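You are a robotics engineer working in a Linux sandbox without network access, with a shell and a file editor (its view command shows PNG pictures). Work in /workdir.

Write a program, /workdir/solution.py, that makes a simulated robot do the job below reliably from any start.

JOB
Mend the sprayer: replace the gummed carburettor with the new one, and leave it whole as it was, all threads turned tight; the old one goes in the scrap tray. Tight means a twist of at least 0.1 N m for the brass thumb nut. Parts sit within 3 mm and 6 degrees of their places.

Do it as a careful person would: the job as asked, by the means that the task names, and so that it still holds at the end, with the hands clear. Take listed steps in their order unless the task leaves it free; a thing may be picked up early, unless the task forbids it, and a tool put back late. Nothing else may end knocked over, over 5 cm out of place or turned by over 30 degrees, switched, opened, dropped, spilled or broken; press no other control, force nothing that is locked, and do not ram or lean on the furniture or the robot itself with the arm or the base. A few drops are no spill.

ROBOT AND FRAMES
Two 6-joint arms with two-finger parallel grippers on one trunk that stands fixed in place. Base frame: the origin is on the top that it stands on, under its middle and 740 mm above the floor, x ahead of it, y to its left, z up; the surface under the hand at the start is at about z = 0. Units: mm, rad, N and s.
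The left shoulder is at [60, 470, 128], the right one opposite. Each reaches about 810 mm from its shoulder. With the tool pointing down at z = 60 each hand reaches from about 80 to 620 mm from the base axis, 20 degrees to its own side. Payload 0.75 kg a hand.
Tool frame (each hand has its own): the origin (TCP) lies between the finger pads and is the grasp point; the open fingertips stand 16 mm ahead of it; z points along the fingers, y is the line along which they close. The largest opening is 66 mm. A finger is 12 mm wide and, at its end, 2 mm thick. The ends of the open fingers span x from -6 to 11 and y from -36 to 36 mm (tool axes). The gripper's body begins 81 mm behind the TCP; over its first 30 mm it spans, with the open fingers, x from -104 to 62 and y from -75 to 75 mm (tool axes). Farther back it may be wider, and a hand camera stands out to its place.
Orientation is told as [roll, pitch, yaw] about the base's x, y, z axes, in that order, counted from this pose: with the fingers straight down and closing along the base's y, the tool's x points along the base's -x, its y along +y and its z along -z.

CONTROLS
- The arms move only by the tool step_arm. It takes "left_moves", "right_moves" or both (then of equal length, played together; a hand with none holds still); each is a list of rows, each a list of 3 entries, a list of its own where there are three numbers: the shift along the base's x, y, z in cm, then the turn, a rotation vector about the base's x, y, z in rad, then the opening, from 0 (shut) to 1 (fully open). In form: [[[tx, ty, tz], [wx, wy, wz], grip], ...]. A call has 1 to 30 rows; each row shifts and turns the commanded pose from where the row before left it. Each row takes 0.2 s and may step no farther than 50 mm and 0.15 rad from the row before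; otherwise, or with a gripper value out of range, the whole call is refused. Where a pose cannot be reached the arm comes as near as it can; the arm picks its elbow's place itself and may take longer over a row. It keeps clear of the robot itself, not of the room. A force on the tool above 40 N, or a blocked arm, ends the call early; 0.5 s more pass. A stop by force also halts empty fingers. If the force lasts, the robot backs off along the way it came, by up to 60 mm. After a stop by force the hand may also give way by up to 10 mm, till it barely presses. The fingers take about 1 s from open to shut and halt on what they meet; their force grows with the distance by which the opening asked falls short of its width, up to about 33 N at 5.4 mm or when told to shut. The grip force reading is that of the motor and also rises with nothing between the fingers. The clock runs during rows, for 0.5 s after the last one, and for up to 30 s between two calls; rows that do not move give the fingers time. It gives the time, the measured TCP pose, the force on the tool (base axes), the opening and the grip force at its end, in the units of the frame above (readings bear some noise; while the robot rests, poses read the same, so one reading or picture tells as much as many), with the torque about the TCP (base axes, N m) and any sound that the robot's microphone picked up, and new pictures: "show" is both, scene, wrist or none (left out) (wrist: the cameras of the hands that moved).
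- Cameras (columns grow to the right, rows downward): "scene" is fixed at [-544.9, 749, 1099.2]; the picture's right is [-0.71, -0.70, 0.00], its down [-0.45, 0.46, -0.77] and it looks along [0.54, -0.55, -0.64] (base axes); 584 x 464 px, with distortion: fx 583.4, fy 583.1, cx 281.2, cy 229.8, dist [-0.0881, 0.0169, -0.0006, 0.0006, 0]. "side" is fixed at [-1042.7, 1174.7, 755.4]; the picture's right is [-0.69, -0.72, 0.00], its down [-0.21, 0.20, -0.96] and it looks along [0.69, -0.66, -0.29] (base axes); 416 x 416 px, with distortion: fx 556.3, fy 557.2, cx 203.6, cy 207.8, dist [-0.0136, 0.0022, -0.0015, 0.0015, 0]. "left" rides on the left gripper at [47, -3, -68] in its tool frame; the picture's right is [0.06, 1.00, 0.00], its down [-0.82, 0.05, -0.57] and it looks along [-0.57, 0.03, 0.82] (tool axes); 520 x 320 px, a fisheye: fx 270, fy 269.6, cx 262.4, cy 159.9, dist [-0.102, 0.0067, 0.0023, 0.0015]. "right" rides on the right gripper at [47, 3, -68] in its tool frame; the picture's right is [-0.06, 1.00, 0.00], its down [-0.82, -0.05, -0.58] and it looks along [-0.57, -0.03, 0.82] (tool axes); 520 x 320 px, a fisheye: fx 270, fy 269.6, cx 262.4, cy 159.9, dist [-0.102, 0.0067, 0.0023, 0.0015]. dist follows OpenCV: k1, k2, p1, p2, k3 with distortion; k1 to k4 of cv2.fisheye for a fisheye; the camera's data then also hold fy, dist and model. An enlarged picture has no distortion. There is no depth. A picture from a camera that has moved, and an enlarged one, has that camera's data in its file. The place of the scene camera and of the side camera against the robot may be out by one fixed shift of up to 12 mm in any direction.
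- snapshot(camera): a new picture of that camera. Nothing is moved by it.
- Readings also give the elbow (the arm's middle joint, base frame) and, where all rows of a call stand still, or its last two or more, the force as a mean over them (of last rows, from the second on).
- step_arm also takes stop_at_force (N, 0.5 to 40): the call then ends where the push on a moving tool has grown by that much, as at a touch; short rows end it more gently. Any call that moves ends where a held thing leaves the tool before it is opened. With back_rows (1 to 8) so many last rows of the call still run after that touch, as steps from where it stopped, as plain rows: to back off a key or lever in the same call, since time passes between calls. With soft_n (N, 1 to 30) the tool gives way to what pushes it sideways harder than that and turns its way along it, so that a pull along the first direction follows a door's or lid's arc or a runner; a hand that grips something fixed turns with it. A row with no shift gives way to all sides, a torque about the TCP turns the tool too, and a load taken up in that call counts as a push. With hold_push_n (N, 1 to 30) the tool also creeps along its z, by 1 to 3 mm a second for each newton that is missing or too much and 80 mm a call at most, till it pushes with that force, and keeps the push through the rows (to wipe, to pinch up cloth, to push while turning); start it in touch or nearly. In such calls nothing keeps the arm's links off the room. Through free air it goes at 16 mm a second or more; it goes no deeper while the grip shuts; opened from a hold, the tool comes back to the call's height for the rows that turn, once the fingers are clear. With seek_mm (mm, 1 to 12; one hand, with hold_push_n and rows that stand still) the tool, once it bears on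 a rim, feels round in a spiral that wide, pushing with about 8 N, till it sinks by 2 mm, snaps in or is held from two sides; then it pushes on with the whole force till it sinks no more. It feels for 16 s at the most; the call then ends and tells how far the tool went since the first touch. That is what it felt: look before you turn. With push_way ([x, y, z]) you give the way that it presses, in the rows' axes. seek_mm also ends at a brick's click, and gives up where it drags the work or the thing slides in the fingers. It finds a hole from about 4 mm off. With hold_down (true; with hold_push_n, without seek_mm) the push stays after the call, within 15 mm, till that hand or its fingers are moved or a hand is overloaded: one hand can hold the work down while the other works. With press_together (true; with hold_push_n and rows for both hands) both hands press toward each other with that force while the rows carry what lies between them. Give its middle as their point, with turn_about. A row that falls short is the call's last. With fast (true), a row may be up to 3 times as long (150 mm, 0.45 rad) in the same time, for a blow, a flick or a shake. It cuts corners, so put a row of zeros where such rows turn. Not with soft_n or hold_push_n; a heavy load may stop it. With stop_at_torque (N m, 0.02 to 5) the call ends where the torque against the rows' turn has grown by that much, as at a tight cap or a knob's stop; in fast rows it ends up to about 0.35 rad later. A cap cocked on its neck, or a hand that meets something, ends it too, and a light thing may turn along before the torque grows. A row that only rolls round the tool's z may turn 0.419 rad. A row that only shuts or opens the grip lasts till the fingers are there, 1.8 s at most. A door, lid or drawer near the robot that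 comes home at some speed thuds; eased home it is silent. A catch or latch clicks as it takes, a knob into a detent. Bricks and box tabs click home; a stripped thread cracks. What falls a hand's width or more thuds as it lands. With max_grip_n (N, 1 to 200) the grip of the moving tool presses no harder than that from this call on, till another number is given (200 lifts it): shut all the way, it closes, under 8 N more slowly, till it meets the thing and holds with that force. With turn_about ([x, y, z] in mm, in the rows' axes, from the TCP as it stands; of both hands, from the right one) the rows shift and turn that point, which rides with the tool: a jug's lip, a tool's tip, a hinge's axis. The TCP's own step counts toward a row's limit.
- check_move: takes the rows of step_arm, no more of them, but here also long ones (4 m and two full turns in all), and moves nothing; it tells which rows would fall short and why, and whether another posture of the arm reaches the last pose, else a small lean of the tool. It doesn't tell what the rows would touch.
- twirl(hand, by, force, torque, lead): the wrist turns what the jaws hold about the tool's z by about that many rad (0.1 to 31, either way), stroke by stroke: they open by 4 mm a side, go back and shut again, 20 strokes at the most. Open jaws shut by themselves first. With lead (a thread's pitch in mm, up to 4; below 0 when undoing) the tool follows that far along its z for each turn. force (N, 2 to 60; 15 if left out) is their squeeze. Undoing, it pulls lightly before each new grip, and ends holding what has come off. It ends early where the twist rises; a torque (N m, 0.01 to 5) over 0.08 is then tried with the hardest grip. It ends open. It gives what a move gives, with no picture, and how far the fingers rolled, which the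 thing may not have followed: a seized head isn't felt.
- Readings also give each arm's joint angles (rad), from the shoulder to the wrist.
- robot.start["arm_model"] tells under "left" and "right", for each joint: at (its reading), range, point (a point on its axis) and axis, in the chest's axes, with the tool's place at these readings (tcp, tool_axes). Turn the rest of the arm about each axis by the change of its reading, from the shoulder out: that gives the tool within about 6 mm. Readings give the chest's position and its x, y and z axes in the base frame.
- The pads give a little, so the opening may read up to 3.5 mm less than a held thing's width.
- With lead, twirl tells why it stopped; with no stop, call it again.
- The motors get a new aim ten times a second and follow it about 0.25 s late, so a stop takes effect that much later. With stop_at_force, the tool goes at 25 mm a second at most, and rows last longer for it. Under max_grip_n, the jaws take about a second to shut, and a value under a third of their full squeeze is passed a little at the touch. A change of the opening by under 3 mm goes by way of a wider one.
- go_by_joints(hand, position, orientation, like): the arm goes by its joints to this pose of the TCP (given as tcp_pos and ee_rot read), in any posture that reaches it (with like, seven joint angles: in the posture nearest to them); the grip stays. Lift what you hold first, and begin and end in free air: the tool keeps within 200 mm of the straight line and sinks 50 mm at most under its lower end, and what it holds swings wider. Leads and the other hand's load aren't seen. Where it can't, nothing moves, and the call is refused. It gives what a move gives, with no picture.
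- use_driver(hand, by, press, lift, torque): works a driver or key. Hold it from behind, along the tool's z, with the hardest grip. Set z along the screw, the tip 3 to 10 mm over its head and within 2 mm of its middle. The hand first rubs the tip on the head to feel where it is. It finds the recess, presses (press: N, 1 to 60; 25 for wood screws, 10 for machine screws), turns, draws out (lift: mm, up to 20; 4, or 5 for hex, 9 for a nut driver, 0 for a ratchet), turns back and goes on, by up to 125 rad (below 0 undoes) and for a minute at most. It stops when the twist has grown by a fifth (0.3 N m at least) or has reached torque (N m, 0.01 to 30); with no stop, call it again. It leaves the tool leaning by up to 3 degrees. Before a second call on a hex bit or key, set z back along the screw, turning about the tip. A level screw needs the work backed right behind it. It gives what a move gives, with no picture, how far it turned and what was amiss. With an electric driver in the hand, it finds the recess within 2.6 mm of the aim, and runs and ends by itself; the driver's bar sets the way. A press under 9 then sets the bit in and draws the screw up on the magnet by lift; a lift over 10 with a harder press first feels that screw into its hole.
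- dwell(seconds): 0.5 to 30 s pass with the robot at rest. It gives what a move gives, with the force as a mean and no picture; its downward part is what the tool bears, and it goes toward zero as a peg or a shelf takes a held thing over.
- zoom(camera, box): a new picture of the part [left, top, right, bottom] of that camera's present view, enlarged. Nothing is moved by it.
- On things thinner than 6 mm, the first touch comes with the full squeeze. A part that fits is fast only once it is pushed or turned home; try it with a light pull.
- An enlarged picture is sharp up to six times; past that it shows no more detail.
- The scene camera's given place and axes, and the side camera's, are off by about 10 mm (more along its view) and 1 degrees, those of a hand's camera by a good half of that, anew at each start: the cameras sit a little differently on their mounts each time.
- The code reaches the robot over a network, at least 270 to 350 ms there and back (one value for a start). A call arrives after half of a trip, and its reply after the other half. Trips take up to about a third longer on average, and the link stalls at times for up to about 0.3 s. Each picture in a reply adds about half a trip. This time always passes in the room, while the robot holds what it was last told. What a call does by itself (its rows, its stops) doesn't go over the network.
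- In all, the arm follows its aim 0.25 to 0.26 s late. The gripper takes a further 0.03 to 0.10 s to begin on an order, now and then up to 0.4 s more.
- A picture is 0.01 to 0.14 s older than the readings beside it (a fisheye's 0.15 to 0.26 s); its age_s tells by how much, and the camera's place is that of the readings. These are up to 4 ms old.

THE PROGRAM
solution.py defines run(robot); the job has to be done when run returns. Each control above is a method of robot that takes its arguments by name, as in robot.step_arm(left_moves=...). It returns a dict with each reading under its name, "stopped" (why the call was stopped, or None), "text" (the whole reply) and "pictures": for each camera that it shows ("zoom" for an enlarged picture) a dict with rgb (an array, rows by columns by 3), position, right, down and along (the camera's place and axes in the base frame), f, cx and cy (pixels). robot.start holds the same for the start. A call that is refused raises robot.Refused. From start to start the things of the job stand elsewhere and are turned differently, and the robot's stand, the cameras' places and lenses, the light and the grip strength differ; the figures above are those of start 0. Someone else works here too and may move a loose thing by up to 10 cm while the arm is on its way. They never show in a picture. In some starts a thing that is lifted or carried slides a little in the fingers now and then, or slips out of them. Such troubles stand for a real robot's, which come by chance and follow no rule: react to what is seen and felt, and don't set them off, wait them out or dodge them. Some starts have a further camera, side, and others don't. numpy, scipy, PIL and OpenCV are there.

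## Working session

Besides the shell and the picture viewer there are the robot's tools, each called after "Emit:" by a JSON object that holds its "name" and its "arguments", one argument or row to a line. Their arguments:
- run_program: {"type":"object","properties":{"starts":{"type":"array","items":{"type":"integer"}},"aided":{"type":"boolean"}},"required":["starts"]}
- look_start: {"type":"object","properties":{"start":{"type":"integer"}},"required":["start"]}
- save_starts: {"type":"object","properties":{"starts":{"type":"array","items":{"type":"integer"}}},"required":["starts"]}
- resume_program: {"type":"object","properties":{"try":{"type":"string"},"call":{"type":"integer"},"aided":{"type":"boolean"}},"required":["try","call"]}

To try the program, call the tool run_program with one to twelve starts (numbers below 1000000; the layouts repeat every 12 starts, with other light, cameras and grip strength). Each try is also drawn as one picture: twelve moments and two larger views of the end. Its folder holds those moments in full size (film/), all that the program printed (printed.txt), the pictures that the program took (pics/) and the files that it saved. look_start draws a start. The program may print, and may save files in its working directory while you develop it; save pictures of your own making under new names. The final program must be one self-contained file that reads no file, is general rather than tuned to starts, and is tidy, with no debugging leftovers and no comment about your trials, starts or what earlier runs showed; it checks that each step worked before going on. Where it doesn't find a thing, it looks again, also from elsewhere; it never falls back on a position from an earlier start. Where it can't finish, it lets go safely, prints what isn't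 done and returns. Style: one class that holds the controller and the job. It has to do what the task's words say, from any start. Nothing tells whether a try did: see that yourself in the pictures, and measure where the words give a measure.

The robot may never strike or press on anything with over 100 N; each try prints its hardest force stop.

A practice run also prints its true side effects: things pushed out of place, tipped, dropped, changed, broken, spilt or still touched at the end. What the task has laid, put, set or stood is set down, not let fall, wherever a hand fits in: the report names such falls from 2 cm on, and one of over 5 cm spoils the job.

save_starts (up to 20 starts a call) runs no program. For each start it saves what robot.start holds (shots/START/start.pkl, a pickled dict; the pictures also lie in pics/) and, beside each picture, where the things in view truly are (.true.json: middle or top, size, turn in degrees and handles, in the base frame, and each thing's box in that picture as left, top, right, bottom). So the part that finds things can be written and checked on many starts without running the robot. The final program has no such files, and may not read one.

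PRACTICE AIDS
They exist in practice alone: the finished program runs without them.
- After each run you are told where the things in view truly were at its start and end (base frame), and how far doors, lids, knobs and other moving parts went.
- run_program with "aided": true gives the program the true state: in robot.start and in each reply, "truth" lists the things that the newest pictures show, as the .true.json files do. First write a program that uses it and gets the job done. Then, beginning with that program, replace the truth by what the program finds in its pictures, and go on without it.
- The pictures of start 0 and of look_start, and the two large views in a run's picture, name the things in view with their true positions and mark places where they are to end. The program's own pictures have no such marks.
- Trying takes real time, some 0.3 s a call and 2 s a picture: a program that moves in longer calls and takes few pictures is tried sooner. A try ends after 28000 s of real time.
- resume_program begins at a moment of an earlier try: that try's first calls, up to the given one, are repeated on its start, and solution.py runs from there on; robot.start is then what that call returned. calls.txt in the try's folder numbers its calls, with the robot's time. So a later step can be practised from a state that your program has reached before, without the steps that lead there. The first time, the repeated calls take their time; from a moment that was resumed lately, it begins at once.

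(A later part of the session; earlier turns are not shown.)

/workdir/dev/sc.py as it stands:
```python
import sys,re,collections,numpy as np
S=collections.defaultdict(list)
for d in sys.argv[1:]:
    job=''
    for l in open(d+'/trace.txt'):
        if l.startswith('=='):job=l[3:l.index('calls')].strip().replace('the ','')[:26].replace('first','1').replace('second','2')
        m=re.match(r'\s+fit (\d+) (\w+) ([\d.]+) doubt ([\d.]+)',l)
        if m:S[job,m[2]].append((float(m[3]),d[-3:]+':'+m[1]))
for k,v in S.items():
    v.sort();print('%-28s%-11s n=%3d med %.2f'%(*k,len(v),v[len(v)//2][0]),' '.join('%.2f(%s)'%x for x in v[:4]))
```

```bash
cd /workdir && grep -n -B16 -A34 "RECOVER" runs/029_start311/trace.txt | cut -c1-170; python3 dev/sc.py runs/029_*; grep -l "out of reach" runs/029_*/trace.txt
```

```text
396-    fit 55 check_hold 0.92 doubt 0.0 [-0.1 -0.1 -0.3] [ 0.1 -0.1 -0. ]
397-      held [ 1.6 -0.  19.1] [  -0.2    0.  -120.2]
398-    fit 56 inspect 0.82 doubt 3.1 [0.1 0.5 0.3] [-0.  -0.   0.7]
399-357 t=799 r aim n=7 [146.8 -66.2 228.7] [   0.4   -0.5 -121.5] F [ 2.9 14.   6.9] Mz 0.0 o 19.2 g 32.0 
400-358 t=801 r aim n=6 [146.2 -67.4 233.1] [   0.2   -0.7 -121.5] F [ 2.7 11.5  6.7] Mz 0.01 o 18.3 g 31.9 
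401-359 t=802 r aim n=5 [146.2 -67.6 233.2] [  -0.1   -0.2 -121.6] F [ 1.9 13.2  4.8] Mz 0.05 o 18.3 g 31.7 
402-360 t=804 r aim n=5 [146.1 -68.  234.2] [  -0.1   -0.2 -121.6] F [ 2.  11.   2.3] Mz 0.04 o 18.2 g 32.1 
403-361 t=806 r aim n=5 [145.8 -68.3 237.2] [  -0.1   -0.2 -122. ] F [ 1.9 10.1  6.5] Mz 0.03 o 18.2 g 32.1 
404-362 t=808 r aim n=5 [145.7 -68.3 237.2] [  -0.1    0.1 -122. ] F [0.2 5.3 8. ] Mz 0.02 o 18.2 g 32.1 
405-363 t=810 r aim n=5 [145.7 -68.3 237.2] [  -0.1    0.3 -122. ] F [0.7 5.3 8.8] Mz 0.02 o 18.2 g 32.0 
406-364 t=812 r aim n=5 [145.8 -68.2 237.2] [  -0.2   -0.1 -121.5] F [-1.9  2.  10. ] Mz -0.02 o 18.2 g 31.3 
407-365 t=814 r lower n=18 [145.7 -68.6 237.1] [  -0.7    1.1 -121.5] F [-0.1 -0.4 -1.5] Mz -0.01 o 18.2 g 32.1 row 8 (right hand): the force on the tool changed by as mu
408-366 t=818 r start_thread n=14 [147.9 -68.6 236.9] [  0.2   1.5 -82.1] F [1.3 1.1 2.9] Mz 0.0 o 17.9 g 32.1 
409-367 t=820 r comes_off n=3 [148.  -68.5 237.1] [ -0.2   0.8 -82.4] F [ -1.9  -9.3 -20.1] Mz 0.04 o 17.9 g 31.9 
410-368 t=821 r comes_off n=1 [148.  -68.2 242.9] [ -0.2   0.7 -82.5] F [-1.1 -2.8 -4.5] Mz -0.01 o 8.9 g 0.0 
411-369 t=822 r start_thread.rise n=1 [146.8 -67.9 245.9] [ -0.2   0.9 -82.4] F [1.4 6.8 5.5] Mz 0.02 o 0.0 g 22.9 row 1 (right hand): the held thing left the tool; the c
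412:RECOVER [('gummed carburettor', 'tray'), ('new carburettor', 'engine'), ('filter housing with its foam', 'engine'), ('filter cover', 'engine'), ('thumb nut', 'engine'
413-370 t=823 l recover n=1 [306.2 413.2 328.4] [-0.2 -0.9  1.1] F [-0.2  1.4 -0.3] Mz 0.03 o 65.9 g 0.1 
414-371 t=825 r recover n=1 [146.6 -67.9 245.5] [ -0.3   0.8 -82.4] F [0.7 0.5 0.6] Mz 0.0 o 36.1 g 0.1 
415-372 t=826 r recover.rise n=2 [146.7 -67.8 277.7] [ -0.3   1.1 -82.4] F [ -3.3 -12.   -7.1] Mz 0.01 o 36.1 g 0.0 
416-373 t=832 r follow n=21 [148.2 -45.5 263. ] [ 0.4  1.9 78.2] F [ -3.3 -14.9  -8.9] Mz -0.06 o 36.1 g 0.0 
417-    fit 57 inspect 0.79 doubt 1.5 [-0.1  0.3  0.1] [ 0.  -0.1  0.5]
418-    fit 58 sits 0.98 doubt 2.3 [ 0.2 -0.8  8. ] [0.1 0.1 0. ]
419-376 t=838 r follow n=21 [147.7 -61.6 256.2] [   0.8   -2.6 -122.2] F [ 3.  15.3  6. ] Mz 0.0 o 40.0 g 0.0 
420-    fit 59 inspect 0.78 doubt 1.0 [ 0.1  0.  -0. ] [0.  0.1 0.5]
421-378 t=840 r close_in.go n=1 [146.5 -67.9 251.1] [  -0.1   -0.3 -121.9] F [ 1.6 14.3  5.3] Mz 0.02 o 40.0 g 0.1 
422-379 t=842 r aim n=5 [148.4 -67.1 242.7] [   0.1    0.  -121.8] F [ 2.5 14.3  5.7] Mz 0.04 o 40.0 g 0.1 
423-380 t=843 r close_in n=4 [148.5 -67.8 229.7] [   0.1    0.  -121.7] F [ 3.8 14.9  4.2] Mz 0.03 o 40.0 g 0.1 
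424-381 t=844 r close_in n=1 [148.6 -67.6 227.2] [   0.1    0.  -121.7] F [ 2.9 15.   5.3] Mz 0.01 o 40.0 g 0.1 
425-382 t=846 r wind_back n=2 [148.6 -67.8 227.4] [   0.1    0.1 -121.3] F [ 2.8 14.4  4.5] Mz -0.02 o 30.1 g 0.0 
426-383 t=847 r grasp n=1 [146.4 -67.1 227.4] [  -0.     0.1 -120.9] F [ 2.6 14.1  2.4] Mz -0.02 o 18.4 g 32.0 
427-384 t=855 r run_down n=28 [148.1 -67.1 226.5] [ -0.7   0.6 -81.5] F [ 3.1 11.   0.2] Mz 0.03 o 18.4 g 31.7 
428-385 t=859 r wind_back n=15 [149.8 -68.9 227.8] [   0.1    0.1 -122.6] F [ 2.9 14.   5. ] Mz -0.01 o 30.2 g 0.2 
429-386 t=861 r aim n=5 [148.2 -67.  231. ] [   0.1    0.6 -121.6] F [2.9 9.6 5.2] Mz 0.0 o 30.2 g 0.0 
430-387 t=862 r aim n=5 [146.3 -67.6 230. ] [  -0.3    0.2 -121.6] F [2.3 7.1 5.6] Mz -0.02 o 30.2 g 0.0 
431-388 t=864 r aim n=5 [146.5 -67.9 229.9] [  -0.2    0.2 -121.7] F [1.4 5.3 5.7] Mz 0.01 o 30.2 g 0.1 
432-389 t=866 r aim n=5 [147.3 -66.7 229.2] [  -0.2    0.3 -122.1] F [0.8 3.4 5. ] Mz 0.03 o 30.2 g 0.1 
433-390 t=868 r grasp n=1 [147.1 -66.3 228.5] [  -0.2    0.3 -122. ] F [0.1 4.6 6.9] Mz 0.03 o 19.1 g 31.8 
434-391 t=872 r run_down n=14 [147.8 -65.6 227.3] [ -0.8   0.4 -82.4] F [ 1.9  6.6 10.4] Mz 0.01 o 18.4 g 31.7 
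435-392 t=877 r wind_back n=15 [150.3 -65.3 221.6] [   0.3   -0.8 -122.6] F [ 3.5 13.2  6. ] Mz -0.01 o 30.4 g 0.0 
436-393 t=878 r grasp n=1 [147.9 -64.4 221.6] [   0.1   -0.5 -122. ] F [ 2.8 16.5  6. ] Mz -0.02 o 18.0 g 31.8 
437-394 t=883 r run_down n=14 [147.5 -64.3 221.7] [ -1.   -0.  -82.6] F [ 3.3 13.1  3.6] Mz 0.06 o 17.9 g 32.2 
438-395 t=888 r wind_back n=15 [150.7 -65.3 221.4] [   0.4   -0.7 -122.2] F [ 2.7 12.1  5.8] Mz -0.03 o 30.2 g 0.0 
439-396 t=890 r grasp n=1 [148.2 -64.5 221.3] [  -0.1   -0.7 -121.4] F [ 2.5 10.8  1.1] Mz 0.0 o 18.0 g 32.3 
440-397 t=894 r run_down n=14 [147.7 -64.3 221.3] [ -0.9  -0.  -81.7] F [ 2.5 13.2  1.8] Mz 0.0 o 17.9 g 31.8 
441-398 t=899 r wind_back n=15 [150.1 -64.8 221.5] [   0.4   -0.7 -122.6] F [2.1 9.5 3. ] Mz -0.07 o 29.8 g 0.1 
442-399 t=901 r aim n=6 [147.7 -67.8 225.8] [  -0.    -0.5 -121.7] F [ 2.8 15.3  4.6] Mz -0.03 o 29.8 g 0.1 
443-400 t=903 r grasp n=1 [146.5 -67.4 225.5] [  -0.1   -0.4 -121.4] F [ 1.9 12.7  1.8] Mz -0.03 o 18.3 g 32.0 
444-401 t=910 r run_down n=28 [147.7 -66.9 225.6] [ -0.8   0.4 -81.9] F [2.9 8.9 2. ] Mz 0.02 o 18.3 g 31.9 
445-402 t=914 r wind_back n=15 [147.2 -67.3 227.7] [   0.    -0.3 -122.1] F [ 2.9 12.3  4.9] Mz 0.07 o 30.3 g 0.0 
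446-403 t=915 r grasp n=1 [146.6 -66.9 226.9] [  -0.2   -0.1 -121.6] F [ 3.8 14.5  6.6] Mz 0.01 o 18.6 g 32.4 
find sprayer                find_mount  n= 24 med 0.99 0.91(306:0) 0.96(311:0) 0.97(300:0) 0.97(305:0)
find sprayer                inspect     n=100 med 0.89 0.35(310:3) 0.35(310:4) 0.37(310:5) 0.38(310:2)
take off 1 nut              inspect     n= 12 med 0.88 0.77(307:10) 0.80(305:10) 0.84(301:10) 0.85(311:10)
take off 1 nut              check_hold  n= 24 med 0.96 0.79(310:16) 0.83(300:11) 0.84(309:11) 0.88(303:11)
take off 2 nut              inspect     n= 12 med 0.85 0.81(307:13) 0.81(309:13) 0.82(301:13) 0.84(300:13)
take off 2 nut              check_hold  n= 24 med 0.96 0.73(300:14) 0.80(301:15) 0.84(301:14) 0.88(305:15)
take off filter cover       inspect     n= 12 med 0.90 0.73(300:16) 0.79(301:16) 0.80(309:16) 0.82(307:16)
take off filter cover       check_hold  n= 25 med 0.98 0.89(301:17) 0.92(307:17) 0.93(305:17) 0.95(307:18)
take off filter housing     inspect     n= 14 med 0.89 0.78(307:19) 0.78(309:20) 0.80(305:19) 0.80(311:19)
take off filter housing     check_hold  n= 25 med 0.98 0.93(305:22) 0.93(310:24) 0.96(300:21) 0.96(301:20)
put gummed carburettor in   inspect     n= 12 med 0.78 0.66(305:23) 0.67(307:22) 0.68(304:22) 0.69(301:22)
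put gummed carburettor in   check_hold  n= 34 med 0.99 0.91(305:25) 0.93(309:24) 0.94(303:24) 0.94(306:23)
put gummed carburettor in   measure     n= 10 med 0.99 0.95(300:25) 0.95(310:29) 0.98(300:26) 0.98(301:25)
fit new carburettor         measure     n= 34 med 0.90 0.74(307:25) 0.78(302:29) 0.79(311:25) 0.81(310:33)
fit new carburettor         check_hold  n= 48 med 0.93 0.80(311:29) 0.81(300:39) 0.81(307:29) 0.81(311:28)
fit new carburettor         inspect     n= 12 med 0.83 0.68(305:31) 0.69(301:38) 0.74(307:30) 0.77(311:30)
refit filter housing        measure     n= 24 med 0.94 0.79(309:32) 0.81(311:31) 0.87(310:40) 0.88(301:40)
refit filter housing        check_hold  n= 36 med 0.96 0.88(301:43) 0.89(307:35) 0.90(309:36) 0.91(304:35)
refit filter housing        inspect     n= 12 med 0.89 0.79(307:36) 0.81(304:36) 0.84(305:37) 0.86(310:44)
refit filter cover          measure     n= 24 med 0.96 0.85(307:38) 0.89(300:48) 0.91(307:37) 0.91(310:45)
refit filter cover          check_hold  n= 36 med 0.96 0.85(301:49) 0.87(307:41) 0.90(311:41) 0.91(305:42)
refit filter cover          inspect     n= 12 med 0.87 0.78(305:43) 0.80(307:42) 0.81(301:50) 0.81(310:50)
tighten 1 nut               measure     n= 24 med 0.98 0.79(309:44) 0.86(304:44) 0.88(307:44) 0.93(301:51)
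tighten 1 nut               check_hold  n= 24 med 0.96 0.76(309:47) 0.78(307:45) 0.88(302:54) 0.92(305:47)
tighten 1 nut               inspect     n= 24 med 0.82 0.61(307:48) 0.66(310:56) 0.69(311:48) 0.72(305:48)
tighten 1 nut               sits        n= 12 med 0.88 0.55(311:49) 0.70(301:57) 0.70(302:57) 0.77(309:50)
tighten 2 nut               measure     n= 26 med 0.96 0.00(311:51) 0.77(311:50) 0.79(307:51) 0.84(304:51)
tighten 2 nut               check_hold  n= 24 med 0.96 0.65(310:61) 0.79(301:61) 0.91(301:60) 0.92(302:61)
tighten 2 nut               inspect     n= 26 med 0.79 0.70(310:63) 0.71(307:54) 0.71(310:62) 0.72(301:63)
tighten 2 nut               sits        n= 13 med 0.88 0.54(301:64) 0.62(300:66) 0.64(310:64) 0.70(302:64)
take off filter housing     sits        n=  1 med 0.90 0.90(308:21)
```

Emit:
{"name": "run_program", "arguments": {
  "starts": [312,313,314,315,316,317,318,319,320,321,322,323]
}}

```text
start 312: the program ran to its end; ended at 1240 s after 687 calls; force stops 0; side effects: none; picture: runs/030_start312/film.png
truly, at the start (base frame, mm): new carburettor middle [179.0, -92.0, 15.0], turned -15.0 degrees; cream filter housing middle [145.0, 60.0, 178.0], turned -90.0 degrees; black filter cover middle [145.0, 60.0, 194.0], turned -90.0 degrees; brass thumb nut middle [145.0, 82.0, 211.0], turned -90.0 degrees; brass thumb nut middle [145.0, 38.0, 211.0], turned -90.0 degrees; gummed carburettor middle [141.0, 60.0, 157.0], turned -90.0 degrees; scrap tray top [37.0, -207.0, 4.0], turned 125.0 degrees
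truly, at the end (base frame, mm): new carburettor middle [141.0, 61.0, 157.0], turned -91.0 degrees; cream filter housing middle [145.0, 60.0, 178.0], turned -89.0 degrees; yellow filter foam middle [145.0, 60.0, 186.0], turned -90.0 degrees; black filter cover middle [146.0, 59.0, 194.0], turned -90.0 degrees; brass thumb nut middle [145.0, 82.0, 211.0], turned 17.0 degrees; brass thumb nut middle [165.0, 51.0, 211.0], turned -6.0 degrees; gummed carburettor middle [33.0, -201.0, 19.0], turned 122.0 degrees; scrap tray top [37.0, -207.0, 4.0], turned 124.0 degrees; carburettor leaflet middle [435.0, 63.0, 133.0], turned -80.0 degrees
Trying to take off the second nut: stopped in row 7 (left hand): the held thing left the tool; the commanded pose is now the measured one
Trying to tighten the second nut: the thumb nut is not found
Trying to tighten the second nut: the thumb nut is not found
Trying to tighten the second nut: the thumb nut is not found
Trying to tighten the second nut: the thumb nut is not found
Trying to tighten the second nut: the thumb nut is not found
Trying to tighten the second nut: the thumb nut is not found
Trying to tighten the second nut: the thumb nut is not found
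Trying to tighten the second nut: the thumb nut is not found
Not done: tighten the second nut

start 313: the program ran to its end; ended at 1079 s after 510 calls; force stops 0; side effects: none; picture: runs/030_start313/film.png
truly, at the start (base frame, mm): new carburettor middle [126.0, -248.0, 15.0], turned -90.0 degrees; cream filter housing middle [145.0, 60.0, 178.0], turned -90.0 degrees; black filter cover middle [145.0, 60.0, 194.0], turned -90.0 degrees; brass thumb nut middle [145.0, 82.0, 211.0], turned -90.0 degrees; brass thumb nut middle [145.0, 38.0, 211.0], turned -90.0 degrees; gummed carburettor middle [141.0, 60.0, 157.0], turned -90.0 degrees; scrap tray top [181.0, -116.0, 4.0], turned 171.0 degrees; carburettor leaflet middle [408.0, -5.0, 133.0], turned -80.0 degrees; scrap tray middle [181.0, -116.0, 12.0], turned 171.0 degrees
truly, at the end (base frame, mm): new carburettor middle [141.0, 61.0, 157.0], turned -90.0 degrees; cream filter housing middle [145.0, 61.0, 178.0], turned -89.0 degrees; yellow filter foam middle [146.0, 61.0, 186.0], turned -90.0 degrees; black filter cover middle [146.0, 60.0, 194.0], turned -90.0 degrees; brass thumb nut middle [145.0, 82.0, 211.0], turned -139.0 degrees; brass thumb nut middle [145.0, 38.0, 211.0], turned -85.0 degrees; gummed carburettor middle [184.0, -118.0, 19.0], turned -158.0 degrees; scrap tray top [181.0, -116.0, 4.0], turned 171.0 degrees
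Trying to put the gummed carburettor in the scrap tray: stopped in row 17 (left hand): the held thing left the tool; the commanded pose is now the measured one
The sprayer is mended.

start 314: the program ran to its end; ended at 1003 s after 456 calls; force stops 0; side effects: none; picture: runs/030_start314/film.png
truly, at the start (base frame, mm): new carburettor middle [205.0, -102.0, 15.0], turned -6.0 degrees; cream filter housing middle [145.0, 60.0, 178.0], turned -90.0 degrees; black filter cover middle [145.0, 60.0, 194.0], turned -90.0 degrees; brass thumb nut middle [145.0, 82.0, 211.0], turned -90.0 degrees; brass thumb nut middle [145.0, 38.0, 211.0], turned -90.0 degrees; gummed carburettor middle [141.0, 60.0, 157.0], turned -90.0 degrees; scrap tray top [13.0, -211.0, 4.0], turned 110.0 degrees; carburettor leaflet middle [445.0, 32.0, 133.0], turned -106.0 degrees; scrap tray middle [13.0, -211.0, 12.0], turned 110.0 degrees
truly, at the end (base frame, mm): new carburettor middle [140.0, 61.0, 157.0], turned -90.0 degrees; cream filter housing middle [145.0, 61.0, 178.0], turned -88.0 degrees; yellow filter foam middle [146.0, 62.0, 186.0], turned -87.0 degrees; black filter cover middle [145.0, 61.0, 194.0], turned -88.0 degrees; brass thumb nut middle [145.0, 82.0, 211.0], turned -143.0 degrees; brass thumb nut middle [145.0, 38.0, 211.0], turned -24.0 degrees; gummed carburettor middle [5.0, -200.0, 19.0], turned -134.0 degrees; scrap tray top [13.0, -211.0, 4.0], turned 110.0 degrees
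The sprayer is mended.

start 315: the program ran to its end; ended at 891 s after 393 calls; force stops 0; side effects: none; picture: runs/030_start315/film.png
truly, at the start (base frame, mm): new carburettor middle [257.0, 176.0, 15.0], turned -119.0 degrees; cream filter housing middle [155.0, 40.0, 178.0], turned 90.0 degrees; black filter cover middle [155.0, 40.0, 194.0], turned 90.0 degrees; brass thumb nut middle [155.0, 18.0, 211.0], turned 90.0 degrees; brass thumb nut middle [155.0, 62.0, 211.0], turned 90.0 degrees; gummed carburettor middle [159.0, 40.0, 157.0], turned 90.0 degrees; scrap tray top [235.0, 390.0, 4.0], turned 90.0 degrees; scrap tray middle [235.0, 390.0, 12.0], turned 90.0 degrees
truly, at the end (base frame, mm): new carburettor middle [159.0, 41.0, 157.0], turned 89.0 degrees; cream filter housing middle [154.0, 40.0, 178.0], turned 91.0 degrees; yellow filter foam middle [154.0, 39.0, 186.0], turned 91.0 degrees; black filter cover middle [155.0, 41.0, 194.0], turned 92.0 degrees; brass thumb nut middle [155.0, 18.0, 211.0], turned 7.0 degrees; brass thumb nut middle [155.0, 62.0, 211.0], turned -167.0 degrees; gummed carburettor middle [240.0, 376.0, 19.0], turned 119.0 degrees; scrap tray top [235.0, 390.0, 4.0], turned 90.0 degrees; scrap tray middle [235.0, 390.0, 12.0], turned 90.0 degrees
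The sprayer is mended.

start 316: the program ran to its end; ended at 942 s after 444 calls; force stops 0; side effects: none; picture: runs/030_start316/film.png
truly, at the start (base frame, mm): new carburettor middle [208.0, -155.0, 16.0], turned -162.0 degrees; cream filter housing middle [145.0, -40.0, 178.0], turned -90.0 degrees; black filter cover middle [145.0, -40.0, 194.0], turned -90.0 degrees; brass thumb nut middle [145.0, -18.0, 211.0], turned -90.0 degrees; brass thumb nut middle [145.0, -62.0, 211.0], turned -90.0 degrees; gummed carburettor middle [141.0, -40.0, 157.0], turned -90.0 degrees; scrap tray top [39.0, -201.0, 4.0], turned -112.0 degrees
truly, at the end (base frame, mm): new carburettor middle [140.0, -41.0, 157.0], turned -90.0 degrees; cream filter housing middle [145.0, -40.0, 178.0], turned -90.0 degrees; black filter cover middle [146.0, -41.0, 194.0], turned -90.0 degrees; brass thumb nut middle [145.0, -18.0, 211.0], turned 105.0 degrees; brass thumb nut middle [145.0, -62.0, 211.0], turned -10.0 degrees; gummed carburettor middle [29.0, -200.0, 19.0], turned -80.0 degrees; scrap tray top [39.0, -201.0, 4.0], turned -112.0 degrees; carburettor leaflet middle [402.0, 81.0, 133.0], turned -85.0 degrees
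Trying to put the gummed carburettor in the scrap tray: stopped in row 17 (right hand): the held thing left the tool; the commanded pose is now the measured one
The sprayer is mended.

start 317: the program ran to its end; ended at 864 s after 385 calls; force stops 0; side effects: none; picture: runs/030_start317/film.png
truly, at the start (base frame, mm): new carburettor middle [-3.0, -147.0, 15.0], turned -36.0 degrees; cream filter housing middle [145.0, -40.0, 178.0], turned -90.0 degrees; black filter cover middle [145.0, -40.0, 194.0], turned -90.0 degrees; brass thumb nut middle [145.0, -18.0, 211.0], turned -90.0 degrees; brass thumb nut middle [145.0, -62.0, 211.0], turned -90.0 degrees; gummed carburettor middle [140.0, -40.0, 157.0], turned -90.0 degrees; scrap tray top [142.0, -291.0, 4.0], turned -101.0 degrees; scrap tray middle [142.0, -291.0, 12.0], turned -101.0 degrees
truly, at the end (base frame, mm): new carburettor middle [140.0, -41.0, 157.0], turned -90.0 degrees; cream filter housing middle [144.0, -41.0, 178.0], turned -90.0 degrees; black filter cover middle [145.0, -41.0, 194.0], turned -92.0 degrees; brass thumb nut middle [145.0, -18.0, 211.0], turned 26.0 degrees; brass thumb nut middle [145.0, -62.0, 211.0], turned -46.0 degrees; gummed carburettor middle [140.0, -282.0, 19.0], turned -105.0 degrees; scrap tray top [142.0, -291.0, 4.0], turned -101.0 degrees; scrap tray middle [142.0, -291.0, 12.0], turned -101.0 degrees
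The sprayer is mended.

start 318: the program ran to its end; ended at 932 s after 413 calls; force stops 0; side effects: none; picture: runs/030_start318/film.png
truly, at the start (base frame, mm): new carburettor middle [302.0, -26.0, 15.0], turned -3.0 degrees; cream filter housing middle [155.0, 40.0, 178.0], turned 90.0 degrees; black filter cover middle [155.0, 40.0, 194.0], turned 90.0 degrees; brass thumb nut middle [155.0, 18.0, 211.0], turned 90.0 degrees; brass thumb nut middle [155.0, 62.0, 211.0], turned 90.0 degrees; gummed carburettor middle [159.0, 40.0, 157.0], turned 90.0 degrees; scrap tray top [230.0, 286.0, 4.0], turned 75.0 degrees; scrap tray middle [230.0, 286.0, 12.0], turned 75.0 degrees
truly, at the end (base frame, mm): new carburettor middle [159.0, 40.0, 157.0], turned 90.0 degrees; cream filter housing middle [154.0, 40.0, 178.0], turned 90.0 degrees; yellow filter foam middle [154.0, 40.0, 186.0], turned 90.0 degrees; black filter cover middle [154.0, 39.0, 194.0], turned 90.0 degrees; brass thumb nut middle [155.0, 18.0, 211.0], turned 155.0 degrees; brass thumb nut middle [155.0, 62.0, 211.0], turned 160.0 degrees; gummed carburettor middle [238.0, 288.0, 19.0], turned 106.0 degrees; scrap tray top [230.0, 286.0, 4.0], turned 75.0 degrees; scrap tray middle [230.0, 286.0, 12.0], turned 75.0 degrees
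The sprayer is mended.

start 319: the program ran to its end; ended at 873 s after 378 calls; force stops 0; side effects: none; picture: runs/030_start319/film.png
truly, at the start (base frame, mm): new carburettor middle [160.0, -203.0, 15.0], turned 27.0 degrees; cream filter housing middle [145.0, -40.0, 178.0], turned -90.0 degrees; yellow filter foam middle [145.0, -40.0, 186.0], turned -90.0 degrees; black filter cover middle [145.0, -40.0, 194.0], turned -90.0 degrees; brass thumb nut middle [145.0, -18.0, 211.0], turned -90.0 degrees; brass thumb nut middle [145.0, -62.0, 211.0], turned -90.0 degrees; gummed carburettor middle [140.0, -40.0, 157.0], turned -90.0 degrees; scrap tray top [28.0, -171.0, 4.0], turned 6.0 degrees; carburettor leaflet middle [401.0, -1.0, 133.0], turned -109.0 degrees
truly, at the end (base frame, mm): new carburettor middle [140.0, -41.0, 157.0], turned -91.0 degrees; cream filter housing middle [144.0, -41.0, 178.0], turned -90.0 degrees; yellow filter foam middle [144.0, -41.0, 186.0], turned -90.0 degrees; black filter cover middle [145.0, -41.0, 194.0], turned 90.0 degrees; brass thumb nut middle [145.0, -18.0, 211.0], turned 139.0 degrees; brass thumb nut middle [145.0, -62.0, 211.0], turned 98.0 degrees; gummed carburettor middle [29.0, -171.0, 19.0], turned -143.0 degrees; scrap tray top [28.0, -171.0, 4.0], turned 6.0 degrees
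The sprayer is mended.

start 320: the program ran to its end; ended at 981 s after 446 calls; force stops 0; side effects: none; picture: runs/030_start320/film.png
truly, at the start (base frame, mm): new carburettor middle [224.0, -113.0, 15.0], turned -107.0 degrees; cream filter housing middle [145.0, 60.0, 178.0], turned -90.0 degrees; black filter cover middle [145.0, 60.0, 194.0], turned -90.0 degrees; brass thumb nut middle [145.0, 82.0, 211.0], turned -90.0 degrees; brass thumb nut middle [145.0, 38.0, 211.0], turned -90.0 degrees; gummed carburettor middle [141.0, 60.0, 157.0], turned -90.0 degrees; scrap tray top [16.0, -196.0, 4.0], turned 179.0 degrees
truly, at the end (base frame, mm): new carburettor middle [141.0, 61.0, 157.0], turned -90.0 degrees; cream filter housing middle [146.0, 61.0, 178.0], turned -90.0 degrees; yellow filter foam middle [144.0, 61.0, 186.0], turned -89.0 degrees; black filter cover middle [145.0, 59.0, 194.0], turned -88.0 degrees; brass thumb nut middle [145.0, 82.0, 211.0], turned -140.0 degrees; brass thumb nut middle [145.0, 38.0, 211.0], turned 7.0 degrees; gummed carburettor middle [14.0, -199.0, 19.0], turned -149.0 degrees; scrap tray top [16.0, -196.0, 4.0], turned 179.0 degrees; carburettor leaflet middle [410.0, -68.0, 133.0], turned -81.0 degrees
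The sprayer is mended.

start 321: the program ran to its end; ended at 860 s after 395 calls; force stops 0; side effects: none; picture: runs/030_start321/film.png
truly, at the start (base frame, mm): new carburettor middle [277.0, 192.0, 15.0], turned -44.0 degrees; cream filter housing middle [155.0, 40.0, 178.0], turned 90.0 degrees; black filter cover middle [155.0, 40.0, 194.0], turned 90.0 degrees; brass thumb nut middle [155.0, 18.0, 211.0], turned 90.0 degrees; brass thumb nut middle [155.0, 62.0, 211.0], turned 90.0 degrees; gummed carburettor middle [159.0, 40.0, 157.0], turned 90.0 degrees; scrap tray top [235.0, 390.0, 4.0], turned 90.0 degrees; scrap tray middle [235.0, 390.0, 12.0], turned 90.0 degrees
truly, at the end (base frame, mm): new carburettor middle [159.0, 41.0, 157.0], turned 90.0 degrees; cream filter housing middle [155.0, 40.0, 178.0], turned 91.0 degrees; yellow filter foam middle [155.0, 42.0, 186.0], turned 92.0 degrees; black filter cover middle [154.0, 41.0, 194.0], turned 90.0 degrees; brass thumb nut middle [155.0, 18.0, 211.0], turned -58.0 degrees; brass thumb nut middle [155.0, 62.0, 211.0], turned -59.0 degrees; gummed carburettor middle [246.0, 379.0, 19.0], turned 121.0 degrees; scrap tray top [235.0, 390.0, 4.0], turned 90.0 degrees; scrap tray middle [235.0, 390.0, 12.0], turned 90.0 degrees
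Trying to refit the filter housing: the filter housing with its foam has left the fingers
The sprayer is mended.

start 322: the program ran to its end; ended at 974 s after 431 calls; force stops 0; side effects: none; picture: runs/030_start322/film.png
truly, at the start (base frame, mm): new carburettor middle [38.0, 120.0, 15.0], turned -140.0 degrees; cream filter housing middle [145.0, 60.0, 178.0], turned -90.0 degrees; black filter cover middle [145.0, 60.0, 194.0], turned -90.0 degrees; brass thumb nut middle [145.0, 82.0, 211.0], turned -90.0 degrees; brass thumb nut middle [145.0, 38.0, 211.0], turned -90.0 degrees; gummed carburettor middle [141.0, 60.0, 157.0], turned -90.0 degrees; scrap tray top [44.0, -165.0, 4.0], turned 147.0 degrees; carburettor leaflet middle [351.0, 72.0, 133.0], turned -89.0 degrees
truly, at the end (base frame, mm): new carburettor middle [140.0, 61.0, 157.0], turned -90.0 degrees; cream filter housing middle [145.0, 61.0, 178.0], turned -89.0 degrees; yellow filter foam middle [146.0, 61.0, 186.0], turned -88.0 degrees; black filter cover middle [145.0, 61.0, 194.0], turned -88.0 degrees; brass thumb nut middle [145.0, 82.0, 211.0], turned -109.0 degrees; brass thumb nut middle [145.0, 38.0, 211.0], turned 10.0 degrees; gummed carburettor middle [43.0, -158.0, 19.0], turned -178.0 degrees; scrap tray top [44.0, -165.0, 4.0], turned 147.0 degrees; carburettor leaflet middle [351.0, 72.0, 133.0], turned -89.0 degrees
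The sprayer is mended.

start 323: the program ran to its end; ended at 839 s after 377 calls; force stops 0; side effects: none; picture: runs/030_start323/film.png
truly, at the start (base frame, mm): new carburettor middle [222.0, -206.0, 15.0], turned -18.0 degrees; cream filter housing middle [145.0, -40.0, 178.0], turned -90.0 degrees; black filter cover middle [145.0, -40.0, 194.0], turned -90.0 degrees; brass thumb nut middle [145.0, -18.0, 211.0], turned -90.0 degrees; brass thumb nut middle [145.0, -62.0, 211.0], turned -90.0 degrees; gummed carburettor middle [141.0, -40.0, 157.0], turned -90.0 degrees; scrap tray top [19.0, -224.0, 4.0], turned -179.0 degrees; scrap tray middle [19.0, -224.0, 12.0], turned -179.0 degrees
truly, at the end (base frame, mm): new carburettor middle [140.0, -41.0, 157.0], turned -90.0 degrees; cream filter housing middle [145.0, -40.0, 178.0], turned -88.0 degrees; black filter cover middle [145.0, -41.0, 194.0], turned -88.0 degrees; brass thumb nut middle [145.0, -18.0, 211.0], turned -152.0 degrees; brass thumb nut middle [145.0, -62.0, 211.0], turned 24.0 degrees; gummed carburettor middle [19.0, -231.0, 19.0], turned -60.0 degrees; scrap tray top [19.0, -224.0, 4.0], turned -179.0 degrees; carburettor leaflet middle [439.0, 86.0, 133.0], turned -109.0 degrees
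The sprayer is mended.
```

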